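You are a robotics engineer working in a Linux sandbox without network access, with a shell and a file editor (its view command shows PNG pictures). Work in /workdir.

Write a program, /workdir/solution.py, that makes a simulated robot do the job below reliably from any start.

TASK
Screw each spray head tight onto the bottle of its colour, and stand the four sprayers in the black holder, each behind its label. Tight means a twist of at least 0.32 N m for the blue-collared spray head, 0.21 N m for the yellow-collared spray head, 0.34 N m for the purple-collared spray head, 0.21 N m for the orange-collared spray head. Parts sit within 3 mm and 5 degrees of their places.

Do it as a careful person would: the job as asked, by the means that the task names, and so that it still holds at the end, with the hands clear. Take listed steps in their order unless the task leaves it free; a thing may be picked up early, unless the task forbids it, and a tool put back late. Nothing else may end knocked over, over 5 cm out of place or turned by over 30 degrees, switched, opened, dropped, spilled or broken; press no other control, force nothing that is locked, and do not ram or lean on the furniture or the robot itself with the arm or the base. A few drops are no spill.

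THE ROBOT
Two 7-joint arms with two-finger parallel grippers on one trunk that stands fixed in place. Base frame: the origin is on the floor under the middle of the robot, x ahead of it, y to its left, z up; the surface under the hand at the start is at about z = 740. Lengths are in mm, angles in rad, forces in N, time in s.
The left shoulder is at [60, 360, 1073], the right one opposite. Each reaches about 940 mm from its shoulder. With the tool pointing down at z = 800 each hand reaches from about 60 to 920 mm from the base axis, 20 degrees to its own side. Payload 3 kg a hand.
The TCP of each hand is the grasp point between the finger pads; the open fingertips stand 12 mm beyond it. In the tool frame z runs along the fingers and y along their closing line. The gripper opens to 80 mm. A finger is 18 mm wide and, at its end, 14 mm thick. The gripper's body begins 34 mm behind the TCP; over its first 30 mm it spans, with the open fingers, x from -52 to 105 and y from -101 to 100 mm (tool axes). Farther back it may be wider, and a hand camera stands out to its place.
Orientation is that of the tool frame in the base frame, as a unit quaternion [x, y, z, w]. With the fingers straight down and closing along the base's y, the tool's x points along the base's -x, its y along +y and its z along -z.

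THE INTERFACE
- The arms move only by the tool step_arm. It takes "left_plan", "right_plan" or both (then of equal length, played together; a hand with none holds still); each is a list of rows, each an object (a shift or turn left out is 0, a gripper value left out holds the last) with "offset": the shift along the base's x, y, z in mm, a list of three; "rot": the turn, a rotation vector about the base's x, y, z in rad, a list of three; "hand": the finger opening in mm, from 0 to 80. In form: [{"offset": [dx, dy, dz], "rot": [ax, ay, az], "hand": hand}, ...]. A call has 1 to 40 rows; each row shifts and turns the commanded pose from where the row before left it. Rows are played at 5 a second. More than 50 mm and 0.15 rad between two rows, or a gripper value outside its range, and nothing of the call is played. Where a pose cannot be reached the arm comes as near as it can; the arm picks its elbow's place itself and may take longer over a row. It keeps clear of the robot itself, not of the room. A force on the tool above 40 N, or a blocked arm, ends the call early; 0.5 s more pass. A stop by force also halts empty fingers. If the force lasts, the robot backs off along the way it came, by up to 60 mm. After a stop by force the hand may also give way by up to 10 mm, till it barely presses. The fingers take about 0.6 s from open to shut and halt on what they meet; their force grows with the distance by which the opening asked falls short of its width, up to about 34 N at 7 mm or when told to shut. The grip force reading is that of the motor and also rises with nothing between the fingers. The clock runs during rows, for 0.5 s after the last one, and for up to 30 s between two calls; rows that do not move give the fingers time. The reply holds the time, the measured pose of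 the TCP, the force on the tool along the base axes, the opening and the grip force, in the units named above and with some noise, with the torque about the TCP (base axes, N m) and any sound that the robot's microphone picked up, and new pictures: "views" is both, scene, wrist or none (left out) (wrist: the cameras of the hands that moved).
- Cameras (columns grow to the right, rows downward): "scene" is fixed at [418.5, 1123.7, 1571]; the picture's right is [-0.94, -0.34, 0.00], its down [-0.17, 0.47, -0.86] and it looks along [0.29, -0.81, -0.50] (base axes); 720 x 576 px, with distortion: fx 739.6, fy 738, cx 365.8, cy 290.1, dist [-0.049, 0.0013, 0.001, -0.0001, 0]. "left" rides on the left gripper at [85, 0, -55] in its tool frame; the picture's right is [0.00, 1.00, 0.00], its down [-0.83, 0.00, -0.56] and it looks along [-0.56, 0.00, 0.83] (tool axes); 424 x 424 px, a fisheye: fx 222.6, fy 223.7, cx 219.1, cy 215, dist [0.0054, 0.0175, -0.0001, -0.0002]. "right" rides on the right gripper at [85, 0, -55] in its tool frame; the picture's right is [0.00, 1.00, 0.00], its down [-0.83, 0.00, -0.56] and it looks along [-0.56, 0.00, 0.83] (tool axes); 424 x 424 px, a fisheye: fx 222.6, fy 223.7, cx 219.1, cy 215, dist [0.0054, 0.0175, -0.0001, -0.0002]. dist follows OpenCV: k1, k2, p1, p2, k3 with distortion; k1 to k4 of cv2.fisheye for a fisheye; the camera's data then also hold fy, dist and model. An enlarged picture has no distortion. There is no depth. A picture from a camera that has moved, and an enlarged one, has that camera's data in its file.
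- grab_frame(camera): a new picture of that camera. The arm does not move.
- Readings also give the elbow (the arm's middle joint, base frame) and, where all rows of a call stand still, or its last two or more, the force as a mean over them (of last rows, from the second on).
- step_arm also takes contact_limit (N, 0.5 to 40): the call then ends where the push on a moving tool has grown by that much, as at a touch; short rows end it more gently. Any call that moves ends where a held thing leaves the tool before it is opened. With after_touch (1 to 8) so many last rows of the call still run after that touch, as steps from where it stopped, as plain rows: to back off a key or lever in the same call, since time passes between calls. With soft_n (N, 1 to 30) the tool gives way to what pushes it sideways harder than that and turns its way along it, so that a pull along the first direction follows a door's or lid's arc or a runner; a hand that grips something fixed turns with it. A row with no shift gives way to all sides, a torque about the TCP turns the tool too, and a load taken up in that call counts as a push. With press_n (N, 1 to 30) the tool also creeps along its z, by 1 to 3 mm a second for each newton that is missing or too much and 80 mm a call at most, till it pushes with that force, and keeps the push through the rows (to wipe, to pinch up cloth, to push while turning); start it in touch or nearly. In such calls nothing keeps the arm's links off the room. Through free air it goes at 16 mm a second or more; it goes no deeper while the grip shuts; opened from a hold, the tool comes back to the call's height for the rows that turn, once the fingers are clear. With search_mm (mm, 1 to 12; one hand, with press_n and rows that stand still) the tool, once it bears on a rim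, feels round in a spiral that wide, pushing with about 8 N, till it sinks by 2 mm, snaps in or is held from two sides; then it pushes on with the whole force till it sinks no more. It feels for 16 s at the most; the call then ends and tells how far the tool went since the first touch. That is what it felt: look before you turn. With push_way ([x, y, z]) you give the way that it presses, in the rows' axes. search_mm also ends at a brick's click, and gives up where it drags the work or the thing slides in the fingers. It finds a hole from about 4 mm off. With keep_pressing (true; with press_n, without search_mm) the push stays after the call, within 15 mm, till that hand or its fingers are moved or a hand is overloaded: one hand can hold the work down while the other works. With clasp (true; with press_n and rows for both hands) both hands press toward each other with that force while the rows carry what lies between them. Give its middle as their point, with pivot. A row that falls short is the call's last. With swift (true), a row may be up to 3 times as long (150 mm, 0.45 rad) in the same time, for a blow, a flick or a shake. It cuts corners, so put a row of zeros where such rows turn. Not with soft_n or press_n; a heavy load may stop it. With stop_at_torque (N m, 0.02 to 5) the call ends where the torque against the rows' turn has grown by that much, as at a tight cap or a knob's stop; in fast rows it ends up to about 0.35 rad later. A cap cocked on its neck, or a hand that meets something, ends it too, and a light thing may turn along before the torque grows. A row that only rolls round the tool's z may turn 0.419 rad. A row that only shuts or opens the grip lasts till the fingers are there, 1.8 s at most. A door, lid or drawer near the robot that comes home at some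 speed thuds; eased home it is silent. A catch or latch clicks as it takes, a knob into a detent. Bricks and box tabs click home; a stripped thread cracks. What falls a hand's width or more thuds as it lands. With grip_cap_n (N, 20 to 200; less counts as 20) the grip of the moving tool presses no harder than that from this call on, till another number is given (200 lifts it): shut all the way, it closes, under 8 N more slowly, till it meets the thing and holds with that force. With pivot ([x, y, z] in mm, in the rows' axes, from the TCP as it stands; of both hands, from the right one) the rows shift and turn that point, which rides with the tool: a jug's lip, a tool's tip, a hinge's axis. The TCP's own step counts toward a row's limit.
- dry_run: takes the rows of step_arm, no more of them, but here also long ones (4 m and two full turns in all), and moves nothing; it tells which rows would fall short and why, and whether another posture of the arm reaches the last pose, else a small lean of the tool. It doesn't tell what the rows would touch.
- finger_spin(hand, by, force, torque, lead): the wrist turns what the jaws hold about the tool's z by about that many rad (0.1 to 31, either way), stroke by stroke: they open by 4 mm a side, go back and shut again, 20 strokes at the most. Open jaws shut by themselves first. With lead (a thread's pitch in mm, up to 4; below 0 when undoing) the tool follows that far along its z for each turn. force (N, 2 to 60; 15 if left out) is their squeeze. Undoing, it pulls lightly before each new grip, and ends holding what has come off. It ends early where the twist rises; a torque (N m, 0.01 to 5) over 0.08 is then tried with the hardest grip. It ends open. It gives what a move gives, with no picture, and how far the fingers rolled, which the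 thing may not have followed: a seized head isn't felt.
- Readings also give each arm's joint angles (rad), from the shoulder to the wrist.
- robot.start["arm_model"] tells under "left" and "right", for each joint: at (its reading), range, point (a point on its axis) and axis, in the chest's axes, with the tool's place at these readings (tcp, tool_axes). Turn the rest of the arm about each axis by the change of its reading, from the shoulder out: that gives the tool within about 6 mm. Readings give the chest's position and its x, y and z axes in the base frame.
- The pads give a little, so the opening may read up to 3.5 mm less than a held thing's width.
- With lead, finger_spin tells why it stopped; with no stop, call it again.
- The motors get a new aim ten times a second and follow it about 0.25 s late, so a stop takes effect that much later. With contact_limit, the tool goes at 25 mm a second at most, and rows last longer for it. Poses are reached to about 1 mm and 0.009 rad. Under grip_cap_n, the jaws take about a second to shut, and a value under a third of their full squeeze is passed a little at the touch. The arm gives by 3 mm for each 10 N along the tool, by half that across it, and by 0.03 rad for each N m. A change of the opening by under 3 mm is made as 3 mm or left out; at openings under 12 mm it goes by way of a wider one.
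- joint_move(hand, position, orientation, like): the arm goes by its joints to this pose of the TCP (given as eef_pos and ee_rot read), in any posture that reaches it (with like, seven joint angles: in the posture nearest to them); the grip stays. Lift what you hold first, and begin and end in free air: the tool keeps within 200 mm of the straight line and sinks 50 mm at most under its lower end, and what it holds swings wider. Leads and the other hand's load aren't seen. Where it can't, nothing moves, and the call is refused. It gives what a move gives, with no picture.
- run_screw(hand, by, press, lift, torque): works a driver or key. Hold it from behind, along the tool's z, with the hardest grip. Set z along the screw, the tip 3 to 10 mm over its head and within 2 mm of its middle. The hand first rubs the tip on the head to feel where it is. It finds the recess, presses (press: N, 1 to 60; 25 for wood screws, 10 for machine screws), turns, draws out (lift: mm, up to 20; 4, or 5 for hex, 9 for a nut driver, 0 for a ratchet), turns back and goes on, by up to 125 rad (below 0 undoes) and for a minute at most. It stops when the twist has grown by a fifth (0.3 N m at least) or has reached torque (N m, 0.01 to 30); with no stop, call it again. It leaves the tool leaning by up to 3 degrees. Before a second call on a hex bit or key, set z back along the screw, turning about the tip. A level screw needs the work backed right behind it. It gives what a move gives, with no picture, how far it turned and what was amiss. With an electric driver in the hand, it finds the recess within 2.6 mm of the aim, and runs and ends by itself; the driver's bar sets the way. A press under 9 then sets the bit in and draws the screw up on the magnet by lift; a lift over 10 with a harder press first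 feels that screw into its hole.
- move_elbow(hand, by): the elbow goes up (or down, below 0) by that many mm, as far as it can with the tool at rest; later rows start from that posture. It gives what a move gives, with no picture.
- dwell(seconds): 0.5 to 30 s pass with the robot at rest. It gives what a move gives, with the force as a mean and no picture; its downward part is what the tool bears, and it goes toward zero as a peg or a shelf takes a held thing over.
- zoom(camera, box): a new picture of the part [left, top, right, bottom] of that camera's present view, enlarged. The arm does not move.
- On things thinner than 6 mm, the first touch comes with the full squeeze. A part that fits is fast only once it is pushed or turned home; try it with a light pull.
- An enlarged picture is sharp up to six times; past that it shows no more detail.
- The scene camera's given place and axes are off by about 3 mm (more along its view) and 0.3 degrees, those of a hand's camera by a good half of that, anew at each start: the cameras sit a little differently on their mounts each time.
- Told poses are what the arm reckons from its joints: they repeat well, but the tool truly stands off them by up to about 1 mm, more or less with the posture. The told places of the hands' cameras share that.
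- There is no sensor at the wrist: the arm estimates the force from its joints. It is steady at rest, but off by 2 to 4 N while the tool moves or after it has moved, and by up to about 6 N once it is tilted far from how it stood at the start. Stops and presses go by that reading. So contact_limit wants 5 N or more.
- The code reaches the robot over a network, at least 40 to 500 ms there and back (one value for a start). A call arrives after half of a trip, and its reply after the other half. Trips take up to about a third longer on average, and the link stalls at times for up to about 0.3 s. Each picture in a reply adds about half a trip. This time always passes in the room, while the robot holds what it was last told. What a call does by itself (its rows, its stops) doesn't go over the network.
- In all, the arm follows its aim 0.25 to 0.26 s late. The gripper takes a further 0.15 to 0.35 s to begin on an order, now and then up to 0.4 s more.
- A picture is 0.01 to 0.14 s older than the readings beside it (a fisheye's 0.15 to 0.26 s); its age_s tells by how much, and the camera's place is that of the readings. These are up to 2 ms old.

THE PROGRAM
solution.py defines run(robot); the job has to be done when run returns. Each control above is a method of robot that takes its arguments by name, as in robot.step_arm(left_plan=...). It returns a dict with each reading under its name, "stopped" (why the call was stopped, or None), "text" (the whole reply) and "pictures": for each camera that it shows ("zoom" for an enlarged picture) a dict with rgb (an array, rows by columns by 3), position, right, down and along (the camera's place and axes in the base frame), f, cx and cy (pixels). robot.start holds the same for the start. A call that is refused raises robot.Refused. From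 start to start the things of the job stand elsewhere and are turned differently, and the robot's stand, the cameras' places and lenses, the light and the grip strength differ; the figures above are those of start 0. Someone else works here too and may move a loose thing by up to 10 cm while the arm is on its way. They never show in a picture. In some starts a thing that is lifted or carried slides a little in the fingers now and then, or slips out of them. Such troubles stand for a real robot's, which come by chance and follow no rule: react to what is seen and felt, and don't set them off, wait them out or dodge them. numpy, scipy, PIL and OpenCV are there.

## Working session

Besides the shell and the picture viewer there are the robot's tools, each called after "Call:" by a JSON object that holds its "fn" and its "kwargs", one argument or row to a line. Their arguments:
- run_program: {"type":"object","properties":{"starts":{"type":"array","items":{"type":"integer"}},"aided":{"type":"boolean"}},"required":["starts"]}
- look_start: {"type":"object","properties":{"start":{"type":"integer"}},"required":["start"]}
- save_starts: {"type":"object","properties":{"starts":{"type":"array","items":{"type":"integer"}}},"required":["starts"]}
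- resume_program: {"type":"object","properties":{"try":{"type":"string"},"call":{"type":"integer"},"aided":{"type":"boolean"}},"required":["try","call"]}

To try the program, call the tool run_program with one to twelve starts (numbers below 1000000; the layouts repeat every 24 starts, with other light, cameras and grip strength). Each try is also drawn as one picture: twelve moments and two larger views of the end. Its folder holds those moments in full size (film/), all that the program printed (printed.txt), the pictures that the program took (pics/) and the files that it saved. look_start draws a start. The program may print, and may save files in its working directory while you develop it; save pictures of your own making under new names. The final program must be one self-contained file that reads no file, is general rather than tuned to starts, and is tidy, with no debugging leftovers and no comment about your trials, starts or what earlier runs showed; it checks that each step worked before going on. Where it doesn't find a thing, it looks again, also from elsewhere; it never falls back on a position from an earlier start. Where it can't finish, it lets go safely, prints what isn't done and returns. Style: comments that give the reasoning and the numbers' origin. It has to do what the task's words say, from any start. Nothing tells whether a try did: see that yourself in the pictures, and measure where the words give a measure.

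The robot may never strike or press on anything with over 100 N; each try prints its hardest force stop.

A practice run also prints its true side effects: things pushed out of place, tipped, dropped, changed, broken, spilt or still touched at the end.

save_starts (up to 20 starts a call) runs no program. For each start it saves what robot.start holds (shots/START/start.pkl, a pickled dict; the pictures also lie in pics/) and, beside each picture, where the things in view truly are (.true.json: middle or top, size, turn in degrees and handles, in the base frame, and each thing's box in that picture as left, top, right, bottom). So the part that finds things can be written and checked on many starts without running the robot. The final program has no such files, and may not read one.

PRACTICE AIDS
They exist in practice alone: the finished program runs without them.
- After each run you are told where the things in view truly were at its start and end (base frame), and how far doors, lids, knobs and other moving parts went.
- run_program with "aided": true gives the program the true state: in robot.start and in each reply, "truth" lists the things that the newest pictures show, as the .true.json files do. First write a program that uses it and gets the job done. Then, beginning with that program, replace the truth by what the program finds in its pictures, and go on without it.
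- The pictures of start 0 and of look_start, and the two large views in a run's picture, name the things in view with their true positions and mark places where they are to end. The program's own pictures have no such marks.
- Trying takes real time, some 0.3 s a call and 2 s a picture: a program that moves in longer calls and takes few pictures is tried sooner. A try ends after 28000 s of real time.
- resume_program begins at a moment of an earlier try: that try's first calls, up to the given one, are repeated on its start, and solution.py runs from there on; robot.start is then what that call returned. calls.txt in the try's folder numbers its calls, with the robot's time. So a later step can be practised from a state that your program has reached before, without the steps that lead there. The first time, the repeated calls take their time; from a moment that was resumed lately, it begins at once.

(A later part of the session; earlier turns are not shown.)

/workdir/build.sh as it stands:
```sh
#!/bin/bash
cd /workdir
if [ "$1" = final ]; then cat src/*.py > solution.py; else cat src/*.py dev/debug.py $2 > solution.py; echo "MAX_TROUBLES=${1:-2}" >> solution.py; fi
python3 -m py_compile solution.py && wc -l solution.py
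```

Call:
{"fn": "run_program", "kwargs": {
  "starts": [0,6,3,21,10,11,1],
  "aided": true
}}

```text
start 0: the program ran to its end; ended at 210 s after 140 calls; force stops 0; side effects: washed yellow head is still touched; picture: runs/049_start0/film.png
truly, at the start (base frame, mm): blue bottle middle [719.0, 344.0, 809.0], turned -91.0 degrees; yellow bottle middle [639.0, 199.0, 811.0], turned -109.0 degrees; purple bottle middle [864.0, 354.0, 809.0], turned -83.0 degrees; orange bottle middle [545.0, 344.0, 811.0], turned -61.0 degrees; blue-collared spray head middle [813.0, -235.0, 839.0], turned -90.0 degrees; yellow-collared spray head middle [603.0, -235.0, 839.0], turned -90.0 degrees; purple-collared spray head middle [673.0, -235.0, 839.0], turned -90.0 degrees; orange-collared spray head middle [743.0, -235.0, 839.0], turned -90.0 degrees; yellow trigger middle [603.0, -207.0, 885.0], turned to -0.0 degrees (shut 0.0, open 20.0); purple trigger middle [673.0, -207.0, 885.0], turned to -0.0 degrees (shut 0.0, open 20.0); orange trigger middle [743.0, -207.0, 885.0], turned to -0.0 degrees (shut 0.0, open 20.0); blue trigger middle [813.0, -207.0, 885.0], turned to -0.0 degrees (shut 0.0, open 20.0); lane divider middle [648.0, -525.0, 775.0], turned -90.0 degrees; price ticket middle [593.0, -585.0, 767.0], turned -90.0 degrees
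truly, at the end (base frame, mm): blue bottle middle [719.0, 344.0, 809.0], turned -91.0 degrees; yellow bottle middle [591.0, -28.0, 811.0], turned -138.0 degrees; purple bottle middle [864.0, 354.0, 809.0], turned -83.0 degrees; orange bottle middle [545.0, 344.0, 811.0], turned -61.0 degrees; blue-collared spray head middle [813.0, -235.0, 839.0], turned -90.0 degrees; yellow-collared spray head middle [608.0, -28.0, 845.0], turned 180.0 degrees; purple-collared spray head middle [673.0, -235.0, 839.0], turned -90.0 degrees; orange-collared spray head middle [743.0, -235.0, 839.0], turned -90.0 degrees; yellow trigger middle [637.0, -28.0, 892.0], turned to -0.0 degrees (shut 0.0, open 20.0); purple trigger middle [673.0, -207.0, 885.0], turned to -0.0 degrees (shut 0.0, open 20.0); orange trigger middle [743.0, -207.0, 885.0], turned to -0.0 degrees (shut 0.0, open 20.0); blue trigger middle [813.0, -207.0, 885.0], turned to -0.0 degrees (shut 0.0, open 20.0)
truly, parts that move: yellow trigger turns from 0 (shut) to 20 (open) degrees: -0 at the start, -0 to -0 on the way, -0 at the end; purple trigger turns from 0 (shut) to 20 (open) degrees: -0 at the start, -0 to -0 on the way, -0 at the end; orange trigger turns from 0 (shut) to 20 (open) degrees: -0 at the start, -0 to -0 on the way, -0 at the end; blue trigger turns from 0 (shut) to 20 (open) degrees: -0 at the start, -0 to -0 on the way, -0 at the end
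Looking again: the yellow head or the yellow bottle is not where it was
MOUNTED

start 6: the program ran to its end; ended at 228 s after 139 calls; force stops 0; side effects: none; picture: runs/049_start6/film.png
truly, at the start (base frame, mm): blue bottle middle [617.0, 81.0, 809.0], turned -81.0 degrees; yellow bottle middle [482.0, -30.0, 811.0], turned -97.0 degrees; purple bottle middle [834.0, 55.0, 809.0], turned -53.0 degrees; orange bottle middle [475.0, 104.0, 811.0], turned -23.0 degrees; blue-collared spray head middle [713.0, -485.0, 839.0], turned -90.0 degrees; yellow-collared spray head middle [503.0, -485.0, 839.0], turned -90.0 degrees; purple-collared spray head middle [573.0, -485.0, 839.0], turned -90.0 degrees; orange-collared spray head middle [643.0, -485.0, 839.0], turned -90.0 degrees; yellow trigger middle [503.0, -457.0, 885.0], turned to -0.0 degrees (shut 0.0, open 20.0); purple trigger middle [573.0, -457.0, 885.0], turned to -0.0 degrees (shut 0.0, open 20.0); orange trigger middle [643.0, -457.0, 885.0], turned to -0.0 degrees (shut 0.0, open 20.0); blue trigger middle [713.0, -457.0, 885.0], turned to -0.0 degrees (shut 0.0, open 20.0)
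truly, at the end (base frame, mm): blue bottle middle [617.0, 81.0, 809.0], turned -81.0 degrees; yellow bottle middle [491.0, -277.0, 811.0], turned -114.0 degrees; purple bottle middle [834.0, 55.0, 809.0], turned -53.0 degrees; orange bottle middle [475.0, 104.0, 811.0], turned -23.0 degrees; blue-collared spray head middle [713.0, -485.0, 839.0], turned -90.0 degrees; yellow-collared spray head middle [474.0, -277.0, 845.0], turned 0.0 degrees; purple-collared spray head middle [573.0, -485.0, 839.0], turned -90.0 degrees; orange-collared spray head middle [643.0, -485.0, 839.0], turned -90.0 degrees; yellow trigger middle [446.0, -277.0, 892.0], turned to -0.0 degrees (shut 0.0, open 20.0); purple trigger middle [573.0, -457.0, 885.0], turned to -0.0 degrees (shut 0.0, open 20.0); orange trigger middle [643.0, -457.0, 885.0], turned to -0.0 degrees (shut 0.0, open 20.0); blue trigger middle [713.0, -457.0, 885.0], turned to -0.0 degrees (shut 0.0, open 20.0)
truly, parts that move: yellow trigger turns from 0 (shut) to 20 (open) degrees: -0 at the start, -0 to -0 on the way, -0 at the end; purple trigger turns from 0 (shut) to 20 (open) degrees: -0 at the start, -0 to -0 on the way, -0 at the end; orange trigger turns from 0 (shut) to 20 (open) degrees: -0 at the start, -0 to -0 on the way, -0 at the end; blue trigger turns from 0 (shut) to 20 (open) degrees: -0 at the start, -0 to -0 on the way, -0 at the end
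Looking again: the yellow head or the yellow bottle is not where it was
MOUNTED

start 3: the program ran to its end; ended at 1134 s after 580 calls; force stops 0; side effects: washed yellow head is still touched; picture: runs/049_start3/film.png
truly, at the start (base frame, mm): blue bottle middle [714.0, 294.0, 809.0], turned -97.0 degrees; yellow bottle middle [543.0, 99.0, 811.0], turned -127.0 degrees; purple bottle middle [937.0, 274.0, 809.0], turned -46.0 degrees; orange bottle middle [593.0, 265.0, 811.0], turned 175.0 degrees; blue-collared spray head middle [813.0, -285.0, 839.0], turned -90.0 degrees; yellow-collared spray head middle [603.0, -285.0, 839.0], turned -90.0 degrees; purple-collared spray head middle [673.0, -285.0, 839.0], turned -90.0 degrees; orange-collared spray head middle [743.0, -285.0, 839.0], turned -90.0 degrees; purple trigger middle [673.0, -257.0, 885.0], turned to -0.0 degrees (shut 0.0, open 20.0); yellow trigger middle [603.0, -257.0, 885.0], turned to -0.0 degrees (shut 0.0, open 20.0); orange trigger middle [743.0, -257.0, 885.0], turned to -0.0 degrees (shut 0.0, open 20.0); blue trigger middle [813.0, -257.0, 885.0], turned to -0.0 degrees (shut 0.0, open 20.0)
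truly, at the end (base frame, mm): blue bottle middle [768.0, 163.0, 813.0], turned -122.0 degrees; yellow bottle middle [591.0, -80.0, 811.0], turned -140.0 degrees; purple bottle middle [767.0, -37.0, 813.0], turned 151.0 degrees; orange bottle middle [768.0, -138.0, 815.0], turned 143.0 degrees; blue-collared spray head middle [785.0, 163.0, 843.0], turned -180.0 degrees; yellow-collared spray head middle [608.0, -80.0, 845.0], turned 179.0 degrees; purple-collared spray head middle [784.0, -37.0, 843.0], turned -180.0 degrees; orange-collared spray head middle [785.0, -139.0, 846.0], turned 179.0 degrees; yellow trigger middle [636.0, -80.0, 892.0], turned to -0.0 degrees (shut 0.0, open 20.0); purple trigger middle [812.0, -37.0, 889.0], turned to -0.0 degrees (shut 0.0, open 20.0); orange trigger middle [814.0, -139.0, 892.0], turned to -0.0 degrees (shut 0.0, open 20.0); blue trigger middle [814.0, 163.0, 889.0], turned to -0.0 degrees (shut 0.0, open 20.0)
truly, parts that move: purple trigger turns from 0 (shut) to 20 (open) degrees: -0 at the start, -0 to -0 on the way, -0 at the end; yellow trigger turns from 0 (shut) to 20 (open) degrees: -0 at the start, -0 to -0 on the way, -0 at the end; orange trigger turns from 0 (shut) to 20 (open) degrees: -0 at the start, -0 to -0 on the way, -0 at the end; blue trigger turns from 0 (shut) to 20 (open) degrees: -0 at the start, -0 to -0 on the way, -0 at the end
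Looking again: staged
Looking again: staged
Looking again: staged
MOUNTED

start 21: the program ran to its end; ended at 274 s after 119 calls; force stops 0; side effects: none; picture: runs/049_start21/film.png
truly, at the start (base frame, mm): blue bottle middle [706.0, 297.0, 809.0], turned -87.0 degrees; yellow bottle middle [548.0, 164.0, 811.0], turned -119.0 degrees; purple bottle middle [904.0, 252.0, 809.0], turned -89.0 degrees; orange bottle middle [543.0, 298.0, 811.0], turned -64.0 degrees; blue-collared spray head middle [813.0, -285.0, 839.0], turned -90.0 degrees; yellow-collared spray head middle [571.0, -266.0, 771.0], turned 17.0 degrees; purple-collared spray head middle [673.0, -285.0, 839.0], turned -90.0 degrees; orange-collared spray head middle [743.0, -285.0, 839.0], turned -90.0 degrees; purple trigger middle [673.0, -257.0, 885.0], turned to -0.0 degrees (shut 0.0, open 20.0); orange trigger middle [743.0, -257.0, 885.0], turned to -0.0 degrees (shut 0.0, open 20.0); blue trigger middle [813.0, -257.0, 885.0], turned to -0.0 degrees (shut 0.0, open 20.0); yellow trigger middle [558.0, -317.0, 757.0], turned to -0.0 degrees (shut 0.0, open 20.0)
truly, at the end (base frame, mm): blue bottle middle [706.0, 297.0, 809.0], turned -87.0 degrees; yellow bottle middle [531.0, 39.0, 811.0], turned -130.0 degrees; purple bottle middle [904.0, 252.0, 809.0], turned -89.0 degrees; orange bottle middle [543.0, 298.0, 811.0], turned -64.0 degrees; blue-collared spray head middle [813.0, -285.0, 839.0], turned -90.0 degrees; yellow-collared spray head middle [531.0, 21.0, 845.0], turned 88.0 degrees; purple-collared spray head middle [673.0, -285.0, 839.0], turned -90.0 degrees; orange-collared spray head middle [743.0, -285.0, 839.0], turned -90.0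 degrees; yellow trigger middle [530.0, -7.0, 892.0], turned to -0.0 degrees (shut 0.0, open 20.0); purple trigger middle [673.0, -257.0, 885.0], turned to -0.0 degrees (shut 0.0, open 20.0); orange trigger middle [743.0, -257.0, 885.0], turned to -0.0 degrees (shut 0.0, open 20.0)
truly, parts that move: purple trigger turns from 0 (shut) to 20 (open) degrees: -0 at the start, -0 to -0 on the way, -0 at the end; orange trigger turns from 0 (shut) to 20 (open) degrees: -0 at the start, -0 to -0 on the way, -0 at the end; blue trigger turns from 0 (shut) to 20 (open) degrees: -0 at the start, -0 to -0 on the way, -0 at the end; yellow trigger turns from 0 (shut) to 20 (open) degrees: -0 at the start, -0 to -0 on the way, -0 at the end
Looking again: staged
MOUNTED

start 10: the program ran to its end; ended at 184 s after 117 calls; force stops 0; side effects: none; picture: runs/049_start10/film.png
truly, at the start (base frame, mm): blue bottle middle [715.0, 301.0, 809.0], turned 3.0 degrees; yellow bottle middle [590.0, 85.0, 811.0], turned 177.0 degrees; purple bottle middle [941.0, 257.0, 809.0], turned -58.0 degrees; orange bottle middle [542.0, 234.0, 811.0], turned -94.0 degrees; blue-collared spray head middle [813.0, -285.0, 839.0], turned -90.0 degrees; yellow-collared spray head middle [616.0, -214.0, 764.0], turned -73.0 degrees; purple-collared spray head middle [673.0, -285.0, 839.0], turned -90.0 degrees; orange-collared spray head middle [743.0, -285.0, 839.0], turned -90.0 degrees; purple trigger middle [673.0, -257.0, 885.0], turned to -0.0 degrees (shut 0.0, open 20.0); orange trigger middle [743.0, -257.0, 885.0], turned to -0.0 degrees (shut 0.0, open 20.0); blue trigger middle [813.0, -257.0, 885.0], turned to -0.0 degrees (shut 0.0, open 20.0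); yellow trigger middle [565.0, -200.0, 755.0], turned to -0.0 degrees (shut 0.0, open 20.0)
truly, at the end (base frame, mm): blue bottle middle [715.0, 301.0, 809.0], turned 3.0 degrees; yellow bottle middle [591.0, 11.0, 811.0], turned 165.0 degrees; purple bottle middle [941.0, 257.0, 809.0], turned -58.0 degrees; orange bottle middle [542.0, 234.0, 811.0], turned -94.0 degrees; blue-collared spray head middle [813.0, -285.0, 839.0], turned -90.0 degrees; yellow-collared spray head middle [590.0, -6.0, 845.0], turned 89.0 degrees; purple-collared spray head middle [673.0, -285.0, 839.0], turned -90.0 degrees; orange-collared spray head middle [743.0, -285.0, 839.0], turned -90.0 degrees; yellow trigger middle [590.0, -34.0, 892.0], turned to -0.0 degrees (shut 0.0, open 20.0); purple trigger middle [673.0, -257.0, 885.0], turned to -0.0 degrees (shut 0.0, open 20.0); orange trigger middle [743.0, -257.0, 885.0], turned to -0.0 degrees (shut 0.0, open 20.0); blue trigger middle [813.0, -257.0, 885.0], turned to -0.0 degrees (shut 0.0, open 20.0)
truly, parts that move: purple trigger turns from 0 (shut) to 20 (open) degrees: -0 at the start, -0 to -0 on the way, -0 at the end; orange trigger turns from 0 (shut) to 20 (open) degrees: -0 at the start, -0 to -0 on the way, -0 at the end; blue trigger turns from 0 (shut) to 20 (open) degrees: -0 at the start, -0 to -0 on the way, -0 at the end; yellow trigger turns from 0 (shut) to 20 (open) degrees: -0 at the start, -0 to -0 on the way, -0 at the end
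Looking again: staged
MOUNTED

start 11: the program ran to its end; ended at 227 s after 127 calls; force stops 0; side effects: none; picture: runs/049_start11/film.png
truly, at the start (base frame, mm): blue bottle middle [708.0, 310.0, 809.0], turned -88.0 degrees; yellow bottle middle [592.0, 108.0, 811.0], turned 147.0 degrees; purple bottle middle [864.0, 323.0, 809.0], turned -93.0 degrees; orange bottle middle [580.0, 239.0, 811.0], turned -148.0 degrees; blue-collared spray head middle [813.0, -285.0, 839.0], turned -90.0 degrees; yellow-collared spray head middle [594.0, -229.0, 761.0], turned 61.0 degrees; purple-collared spray head middle [673.0, -285.0, 839.0], turned -90.0 degrees; orange-collared spray head middle [743.0, -285.0, 839.0], turned -90.0 degrees; purple trigger middle [673.0, -257.0, 885.0], turned to -0.0 degrees (shut 0.0, open 20.0); orange trigger middle [743.0, -257.0, 885.0], turned to -0.0 degrees (shut 0.0, open 20.0); blue trigger middle [813.0, -257.0, 885.0], turned to -0.0 degrees (shut 0.0, open 20.0); yellow trigger middle [620.0, -276.0, 756.0], turned to -0.0 degrees (shut 0.0, open 20.0); folded teal t-shirt middle [568.0, 628.0, 788.0], turned -90.0 degrees; folded teal t-shirt middle [567.0, 623.0, 769.0], turned -89.0 degrees
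truly, at the end (base frame, mm): blue bottle middle [708.0, 310.0, 809.0], turned -88.0 degrees; yellow bottle middle [518.0, -23.0, 811.0], turned 132.0 degrees; purple bottle middle [864.0, 323.0, 809.0], turned -93.0 degrees; orange bottle middle [580.0, 239.0, 811.0], turned -148.0 degrees; blue-collared spray head middle [813.0, -285.0, 839.0], turned -90.0 degrees; yellow-collared spray head middle [520.0, -40.0, 845.0], turned 99.0 degrees; purple-collared spray head middle [673.0, -285.0, 839.0], turned -90.0 degrees; orange-collared spray head middle [743.0, -285.0, 839.0], turned -90.0 degrees; yellow trigger middle [525.0, -68.0, 892.0], turned to -0.0 degrees (shut 0.0, open 20.0); purple trigger middle [673.0, -257.0, 885.0], turned to -0.0 degrees (shut 0.0, open 20.0); orange trigger middle [743.0, -257.0, 885.0], turned to -0.0 degrees (shut 0.0, open 20.0); blue trigger middle [813.0, -257.0, 885.0], turned to -0.0 degrees (shut 0.0, open 20.0)
truly, parts that move: purple trigger turns from 0 (shut) to 20 (open) degrees: -0 at the start, -0 to -0 on the way, -0 at the end; orange trigger turns from 0 (shut) to 20 (open) degrees: -0 at the start, -0 to -0 on the way, -0 at the end; blue trigger turns from 0 (shut) to 20 (open) degrees: -0 at the start, -0 to -0 on the way, -0 at the end; yellow trigger turns from 0 (shut) to 20 (open) degrees: -0 at the start, -0 to -0 on the way, -0 at the end
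Looking again: staged
MOUNTED

start 1: the program ran to its end; ended at 350 s after 190 calls; force stops 0; side effects: none; picture: runs/049_start1/film.png
truly, at the start (base frame, mm): blue bottle middle [650.0, 69.0, 809.0], turned -92.0 degrees; yellow bottle middle [549.0, -109.0, 811.0], turned -110.0 degrees; purple bottle middle [845.0, -19.0, 809.0], turned -108.0 degrees; orange bottle middle [524.0, 35.0, 811.0], turned -85.0 degrees; blue-collared spray head middle [767.0, -467.0, 760.0], turned -65.0 degrees; yellow-collared spray head middle [553.0, -535.0, 839.0], turned -90.0 degrees; purple-collared spray head middle [623.0, -535.0, 839.0], turned -90.0 degrees; orange-collared spray head middle [693.0, -535.0, 839.0], turned -90.0 degrees; yellow trigger middle [553.0, -507.0, 885.0], turned to -0.0 degrees (shut 0.0, open 20.0); price ticket middle [543.0, -885.0, 767.0], turned -90.0 degrees
truly, at the end (base frame, mm): blue bottle middle [480.0, -388.0, 809.0], turned -53.0 degrees; yellow bottle middle [549.0, -109.0, 811.0], turned -110.0 degrees; purple bottle middle [845.0, -19.0, 809.0], turned -108.0 degrees; orange bottle middle [524.0, 35.0, 811.0], turned -85.0 degrees; blue-collared spray head middle [475.0, -372.0, 842.0], turned -75.0 degrees; yellow-collared spray head middle [553.0, -535.0, 839.0], turned -90.0 degrees; purple-collared spray head middle [623.0, -535.0, 839.0], turned -90.0 degrees; orange-collared spray head middle [693.0, -535.0, 839.0], turned -90.0 degrees; blue trigger middle [468.0, -345.0, 889.0], turned to -0.0 degrees (shut 0.0, open 20.0); yellow trigger middle [553.0, -507.0, 885.0], turned to -0.0 degrees (shut 0.0, open 20.0); purple trigger middle [623.0, -507.0, 885.0], turned to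 -0.0 degrees (shut 0.0, open 20.0); orange trigger middle [693.0, -507.0, 885.0], turned to -0.0 degrees (shut 0.0, open 20.0)
truly, parts that move: yellow trigger turns from 0 (shut) to 20 (open) degrees: -0 at the start, -0 to -0 on the way, -0 at the end; purple trigger turns from 0 (shut) to 20 (open) degrees: -0 at the start, -0 to -0 on the way, -0 at the end; orange trigger turns from 0 (shut) to 20 (open) degrees: -0 at the start, -0 to -0 on the way, -0 at the end; blue trigger turns from 0 (shut) to 20 (open) degrees: -0 at the start, -0 to -0 on the way, -0 at the end
Looking again: staged
Looking again: staged
Looking again: staged
MOUNTED
```

```bash
cd /workdir && ./build.sh final
```

```text
2224 solution.py
```

```bash
cd /workdir && for n in 0 21 10 11 1; do echo "=== $n"; awk '/STAGE|TROUBLE/{p=1} p' runs/049_start$n/trace.txt | grep -v "unwind" | cut -c1-190 | head -22; done; echo === 3; awk '/TROUBLE/{p=1} p' runs/049_start3/trace.txt | grep -v unwind | cut -c1-170 | head -20
```

```text
=== 0
STAGE left
[89s c65] transfer yellow bottle left 27 (654.3,-48.6,0.0) a60 l0.0
   v13 c70 l yellow bottle (590.9,-28.4,0.1) a59 l0.0 q0.96 eb[-1.1,0.6,0.3] y-141 t0
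   grip yellow bottle l [591.4,-28.0,140.5] w25.7 F[-2.1,0.2,-1.1] tilt 0 [0.3, 0.6, 0.3, 1.8, -0.3, 0.8, 0.1]
   v14 c78 l yellow bottle (657.5,-49.8,1.9) a60 l1.0 q0.97 eb[-1.6,0.9,2.1] y-142 t0
   lower True l [654.2,-48.6,152.6] w25.2 F[-1.8,0.6,-0.4] (655.2,-49.7,2.0) a60 l0.3
   v15 c83 l yellow bottle (655.6,-49.5,0.1) a59 l0.0 q0.97 eb[-0.4,0.5,0.3] y-142 t0
[129s c90] TROUBLE the yellow head or the yellow bottle is not where it was < run make mount feed2 feed measure
   v16 c90 r yellow head (587.3,-28.8,284.7) a-0 l0.1 q0.95 eh[1.0,0.1,-0.3] y180 t0 | yellow bottle (592.5,-28.3,0.1) a60 l0.0 q0.02 eb[-63.5,21.7,0.3] y-142 t0
[129s c90] back_off
   v17 c92 r yellow head (586.4,-28.6,285.9) a1 l0.4 q0.96 eh[-0.1,0.6,0.8] y180 t0
[129s c92] survey
   v18 c105 find True yellow bottle (656.0,-50.7,-0.1) a87 l0.0 q0.97 eb[0.0,-0.7,0.2] y-142 t0
[138s c105] transfer yellow bottle left 27 (591.5,-28.8,0.0) a90 l0.0
   v19 c111 l yellow bottle (657.5,-51.4,0.1) a86 l0.0 q0.96 eb[1.5,-1.4,0.3] y-142 t0
   grip yellow bottle l [657.1,-51.2,140.6] w25.7 F[-1.2,0.6,-0.8] tilt 0 [0.2, 0.9, 0.6, 1.4, -0.5, 1.0, -2.9]
   v20 c119 l yellow bottle (590.6,-28.7,11.9) a90 l0.5 q0.97 eb[0.2,-1.3,0.1] y-138 t0
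   lower True l [593.1,-29.6,141.0] w25.7 F[-2.6,-0.3,0.7] (591.8,-28.4,-0.1) a90 l0.2
   v21 c124 l yellow bottle (592.4,-28.7,0.1) a91 l0.0 q0.96 eb[1.4,-1.7,0.3] y-138 t0
[177s c124] mount yellow
   v22 c131 r yellow head (586.8,-28.3,285.3) a0 l0.1 q0.96 eh[-0.5,-0.2,2.3] y179 t0 | yellow bottle (591.0,-27.7,-0.1) a92 l0.0 q0.98 eb[-0.0,-0.7,0.2] y-138 t0
   v23 c136 r yellow head (591.4,-27.4,150.3) a-1 l0.1 q0.94 eh[0.1,0.4,1.3] y178 t0 | yellow bottle (591.0,-27.1,-0.0) a93 l0.0 q0.98 eb[0.0,-0.1,0.2] y-138 t0
=== 21
STAGE r [565.4,-17.2,287.6] w32.6 F[-3.7,2.8,-3.9]
[213s c91] TROUBLE staged < run run _main run make mount feed2
[213s c91] back_off
   v18 c93 r yellow head (569.1,-17.7,269.8) a-91 l4.4 q0.88 eh[-0.6,2.6,2.1] y89 t6
[213s c93] survey
[231s c101] mount yellow
   v19 c108 r yellow head (530.3,47.3,282.9) a-90 l0.7 q0.89 eh[-0.6,1.2,1.1] y91 t2 | yellow bottle (530.4,43.8,-0.0) a30 l0.0 q0.97 eb[-0.6,2.8,0.2] y-129 t0
   v20 c113 r yellow head (530.6,43.7,150.5) a-90 l0.3 q0.92 eh[-0.1,1.0,0.5] y90 t1 | yellow bottle (530.7,42.1,-0.1) a28 l0.0 q0.96 eb[-0.4,1.1,0.2] y-129 t0
   lower True r [526.7,41.4,153.4] w32.6 F[-4.9,2.8,-3.0] (531.1,41.9,134.5) a-90 l0.4
[273s c119] end real 348s cpu 67s
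=== 10
STAGE r [626.8,-47.4,286.1] w32.9 F[-2.3,1.5,3.5]
[136s c89] TROUBLE staged < run run _main run make mount feed2
[136s c89] back_off
   v18 c91 r yellow head (632.2,-47.0,271.2) a-90 l3.6 q0.90 eh[0.4,1.6,1.5] y90 t3
[136s c91] survey
[150s c99] mount yellow
   v19 c106 r yellow head (591.7,17.7,283.1) a-90 l0.9 q0.90 eh[1.1,0.9,1.1] y90 t1 | yellow bottle (591.6,12.7,-0.0) a-152 l0.0 q0.97 eb[0.6,0.7,0.2] y167 t0
   v20 c111 r yellow head (591.2,12.6,150.6) a-90 l0.3 q0.89 eh[1.0,0.8,0.7] y90 t1 | yellow bottle (591.6,12.0,-0.0) a-155 l0.0 q0.95 eb[0.6,-0.0,0.2] y167 t0
   lower True r [586.3,13.0,150.8] w32.9 F[0.2,2.2,3.3] (591.3,12.9,134.8) a-90 l0.2
[184s c117] end real 263s cpu 41s
=== 11
[152s c88] TROUBLE staged < run run _main run make mount feed2
[152s c88] back_off
[159s c90] TROUBLE stopped in row 11 (right hand): the force on the tool changed by as much as was asked; the commanded pose now lies on the row's line, as far along as the tool got < run _m
   lower True r [593.7,-168.2,22.6] w32.2 F[-1.4,-2.5,0.8] (591.0,-168.4,49.0) a-90 l101.1
[164s c93] survey
[172s c100] mount yellow
[172s c100] fetch yellow head yellow bottle
   v18 c106 r yellow head (592.0,-167.8,19.9) a-90 l100.6 q0.97 eh[1.5,1.3,0.4] y91 t101
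   grip yellow head r [595.2,-167.0,23.7] w32.6 F[-0.8,-2.7,0.2] tilt 17 [0.4, 0.7, -0.1, 1.9, -0.1, 0.8, -2.7]
   v19 c110 r yellow head (591.4,-168.2,18.9) a-89 l101.1 q0.89 eh[1.1,0.6,-1.0] y91 t101
   v20 c116 r yellow head (528.3,-13.2,285.2) a-75 l0.4 q0.96 eh[0.7,0.9,1.1] y105 t0 | yellow bottle (531.5,-17.7,-0.0) a60 l0.0 q0.98 eb[0.5,1.3,0.2] y138 t0
   v21 c121 r yellow head (531.5,-17.9,150.0) a-75 l0.1 q0.96 eh[-0.2,1.0,1.0] y105 t1 | yellow bottle (531.8,-18.6,-0.1) a60 l0.0 q0.95 eb[0.8,0.4,0.2] y138 t0
   lower True r [526.6,-18.2,137.7] w32.2 F[3.1,2.4,-0.5] (531.8,-18.4,134.7) a-75 l0.1
[226s c127] end real 286s cpu 47s
=== 1
[158s c87] TROUBLE staged < run run _main run make mount feed2
[158s c87] back_off
   v18 c90 r blue head (479.5,-359.3,286.0) a90 l1.0 q0.94 eh[-0.1,0.1,0.8] y-90 t1
[159s c90] survey
[174s c98] mount blue
[186s c101] TROUBLE staged < run run _main run make mount feed2
[186s c101] back_off
   v19 c103 r blue head (479.4,-359.4,284.5) a90 l0.5 q0.91 eh[-0.7,-0.7,0.5] y-90 t1
[187s c103] survey
[197s c109] survey 1
[207s c116] mount blue
[216s c118] TROUBLE staged < run run _main run make mount feed2
[216s c118] back_off
   v20 c121 r blue head (479.7,-360.2,285.1) a90 l0.7 q0.88 eh[-1.5,-0.5,1.1] y-90 t1
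   lower True r [508.0,-267.7,23.4] w32.5 F[0.5,-0.1,1.6] (510.3,-269.5,19.0) a45 l100.8
[241s c126] survey
[253s c133] survey 2
      slow plan_next 9s
[261s c140] transfer blue bottle right 27 (479.4,-390.3,0.0) a60 l0.0
   v21 c147 r blue bottle (479.2,-359.5,-0.1) a57 l0.0 q0.94 eb[-0.8,0.5,0.7] y-55 t0
   grip blue bottle r [479.3,-359.2,136.8] w25.8 F[-0.4,-0.8,1.1] tilt 20 [-0.2, 0.1, 0.2, 2.4, -0.0, 0.9, 0.1]
   v22 c156 r blue bottle (479.4,-389.9,11.4) a59 l0.6 q0.96 eb[0.1,0.2,-0.9] y-53 t0
=== 3
[97s c63] TROUBLE staged < run run _main run make mount feed2
[97s c63] back_off
   v13 c65 r yellow head (589.4,-80.0,285.0) a0 l0.8 q0.96 eh[-1.2,-0.1,0.8] y179 t0
[97s c65] survey
[107s c72] mount yellow
[113s c74] TROUBLE staged < run run _main run make mount feed2
[113s c74] back_off
   v14 c76 r yellow head (589.9,-79.7,284.2) a0 l0.6 q0.96 eh[-1.2,0.6,0.3] y179 t1
[113s c76] survey
[118s c81] survey 1
[130s c88] mount yellow
[136s c90] TROUBLE staged < run run _main run make mount feed2
[136s c90] back_off
   v15 c92 r yellow head (589.9,-80.4,283.5) a-0 l0.4 q0.90 eh[-0.2,-0.6,0.6] y179 t0
   lower True r [603.1,-302.0,178.9] w14.3 F[-1.1,-2.3,3.5] (603.1,-301.9,127.7) a88 l0.5
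[178s c99] survey
[188s c106] survey 2
[197s c113] transfer orange bottle left 27 (590.0,69.7,0.0) a-150 l0.0
   v16 c119 l orange bottle (591.6,265.3,0.1) a-118 l0.0 q0.96 eb[-1.4,0.3,0.4] y175 t0
   grip orange bottle l [591.9,265.4,140.2] w26.4 F[1.4,0.8,0.7] tilt 0 [0.1, 0.3, 0.0, 2.3, -0.0, 0.6, -0.5]
```

```bash
cd /workdir && ./build.sh final && awk 'length>110' solution.py | wc -l && cp solution.py dev/final_050.py && grep -c "pickle\|_main\|trace" solution.py
```

```text
2224 solution.py
0
0
```

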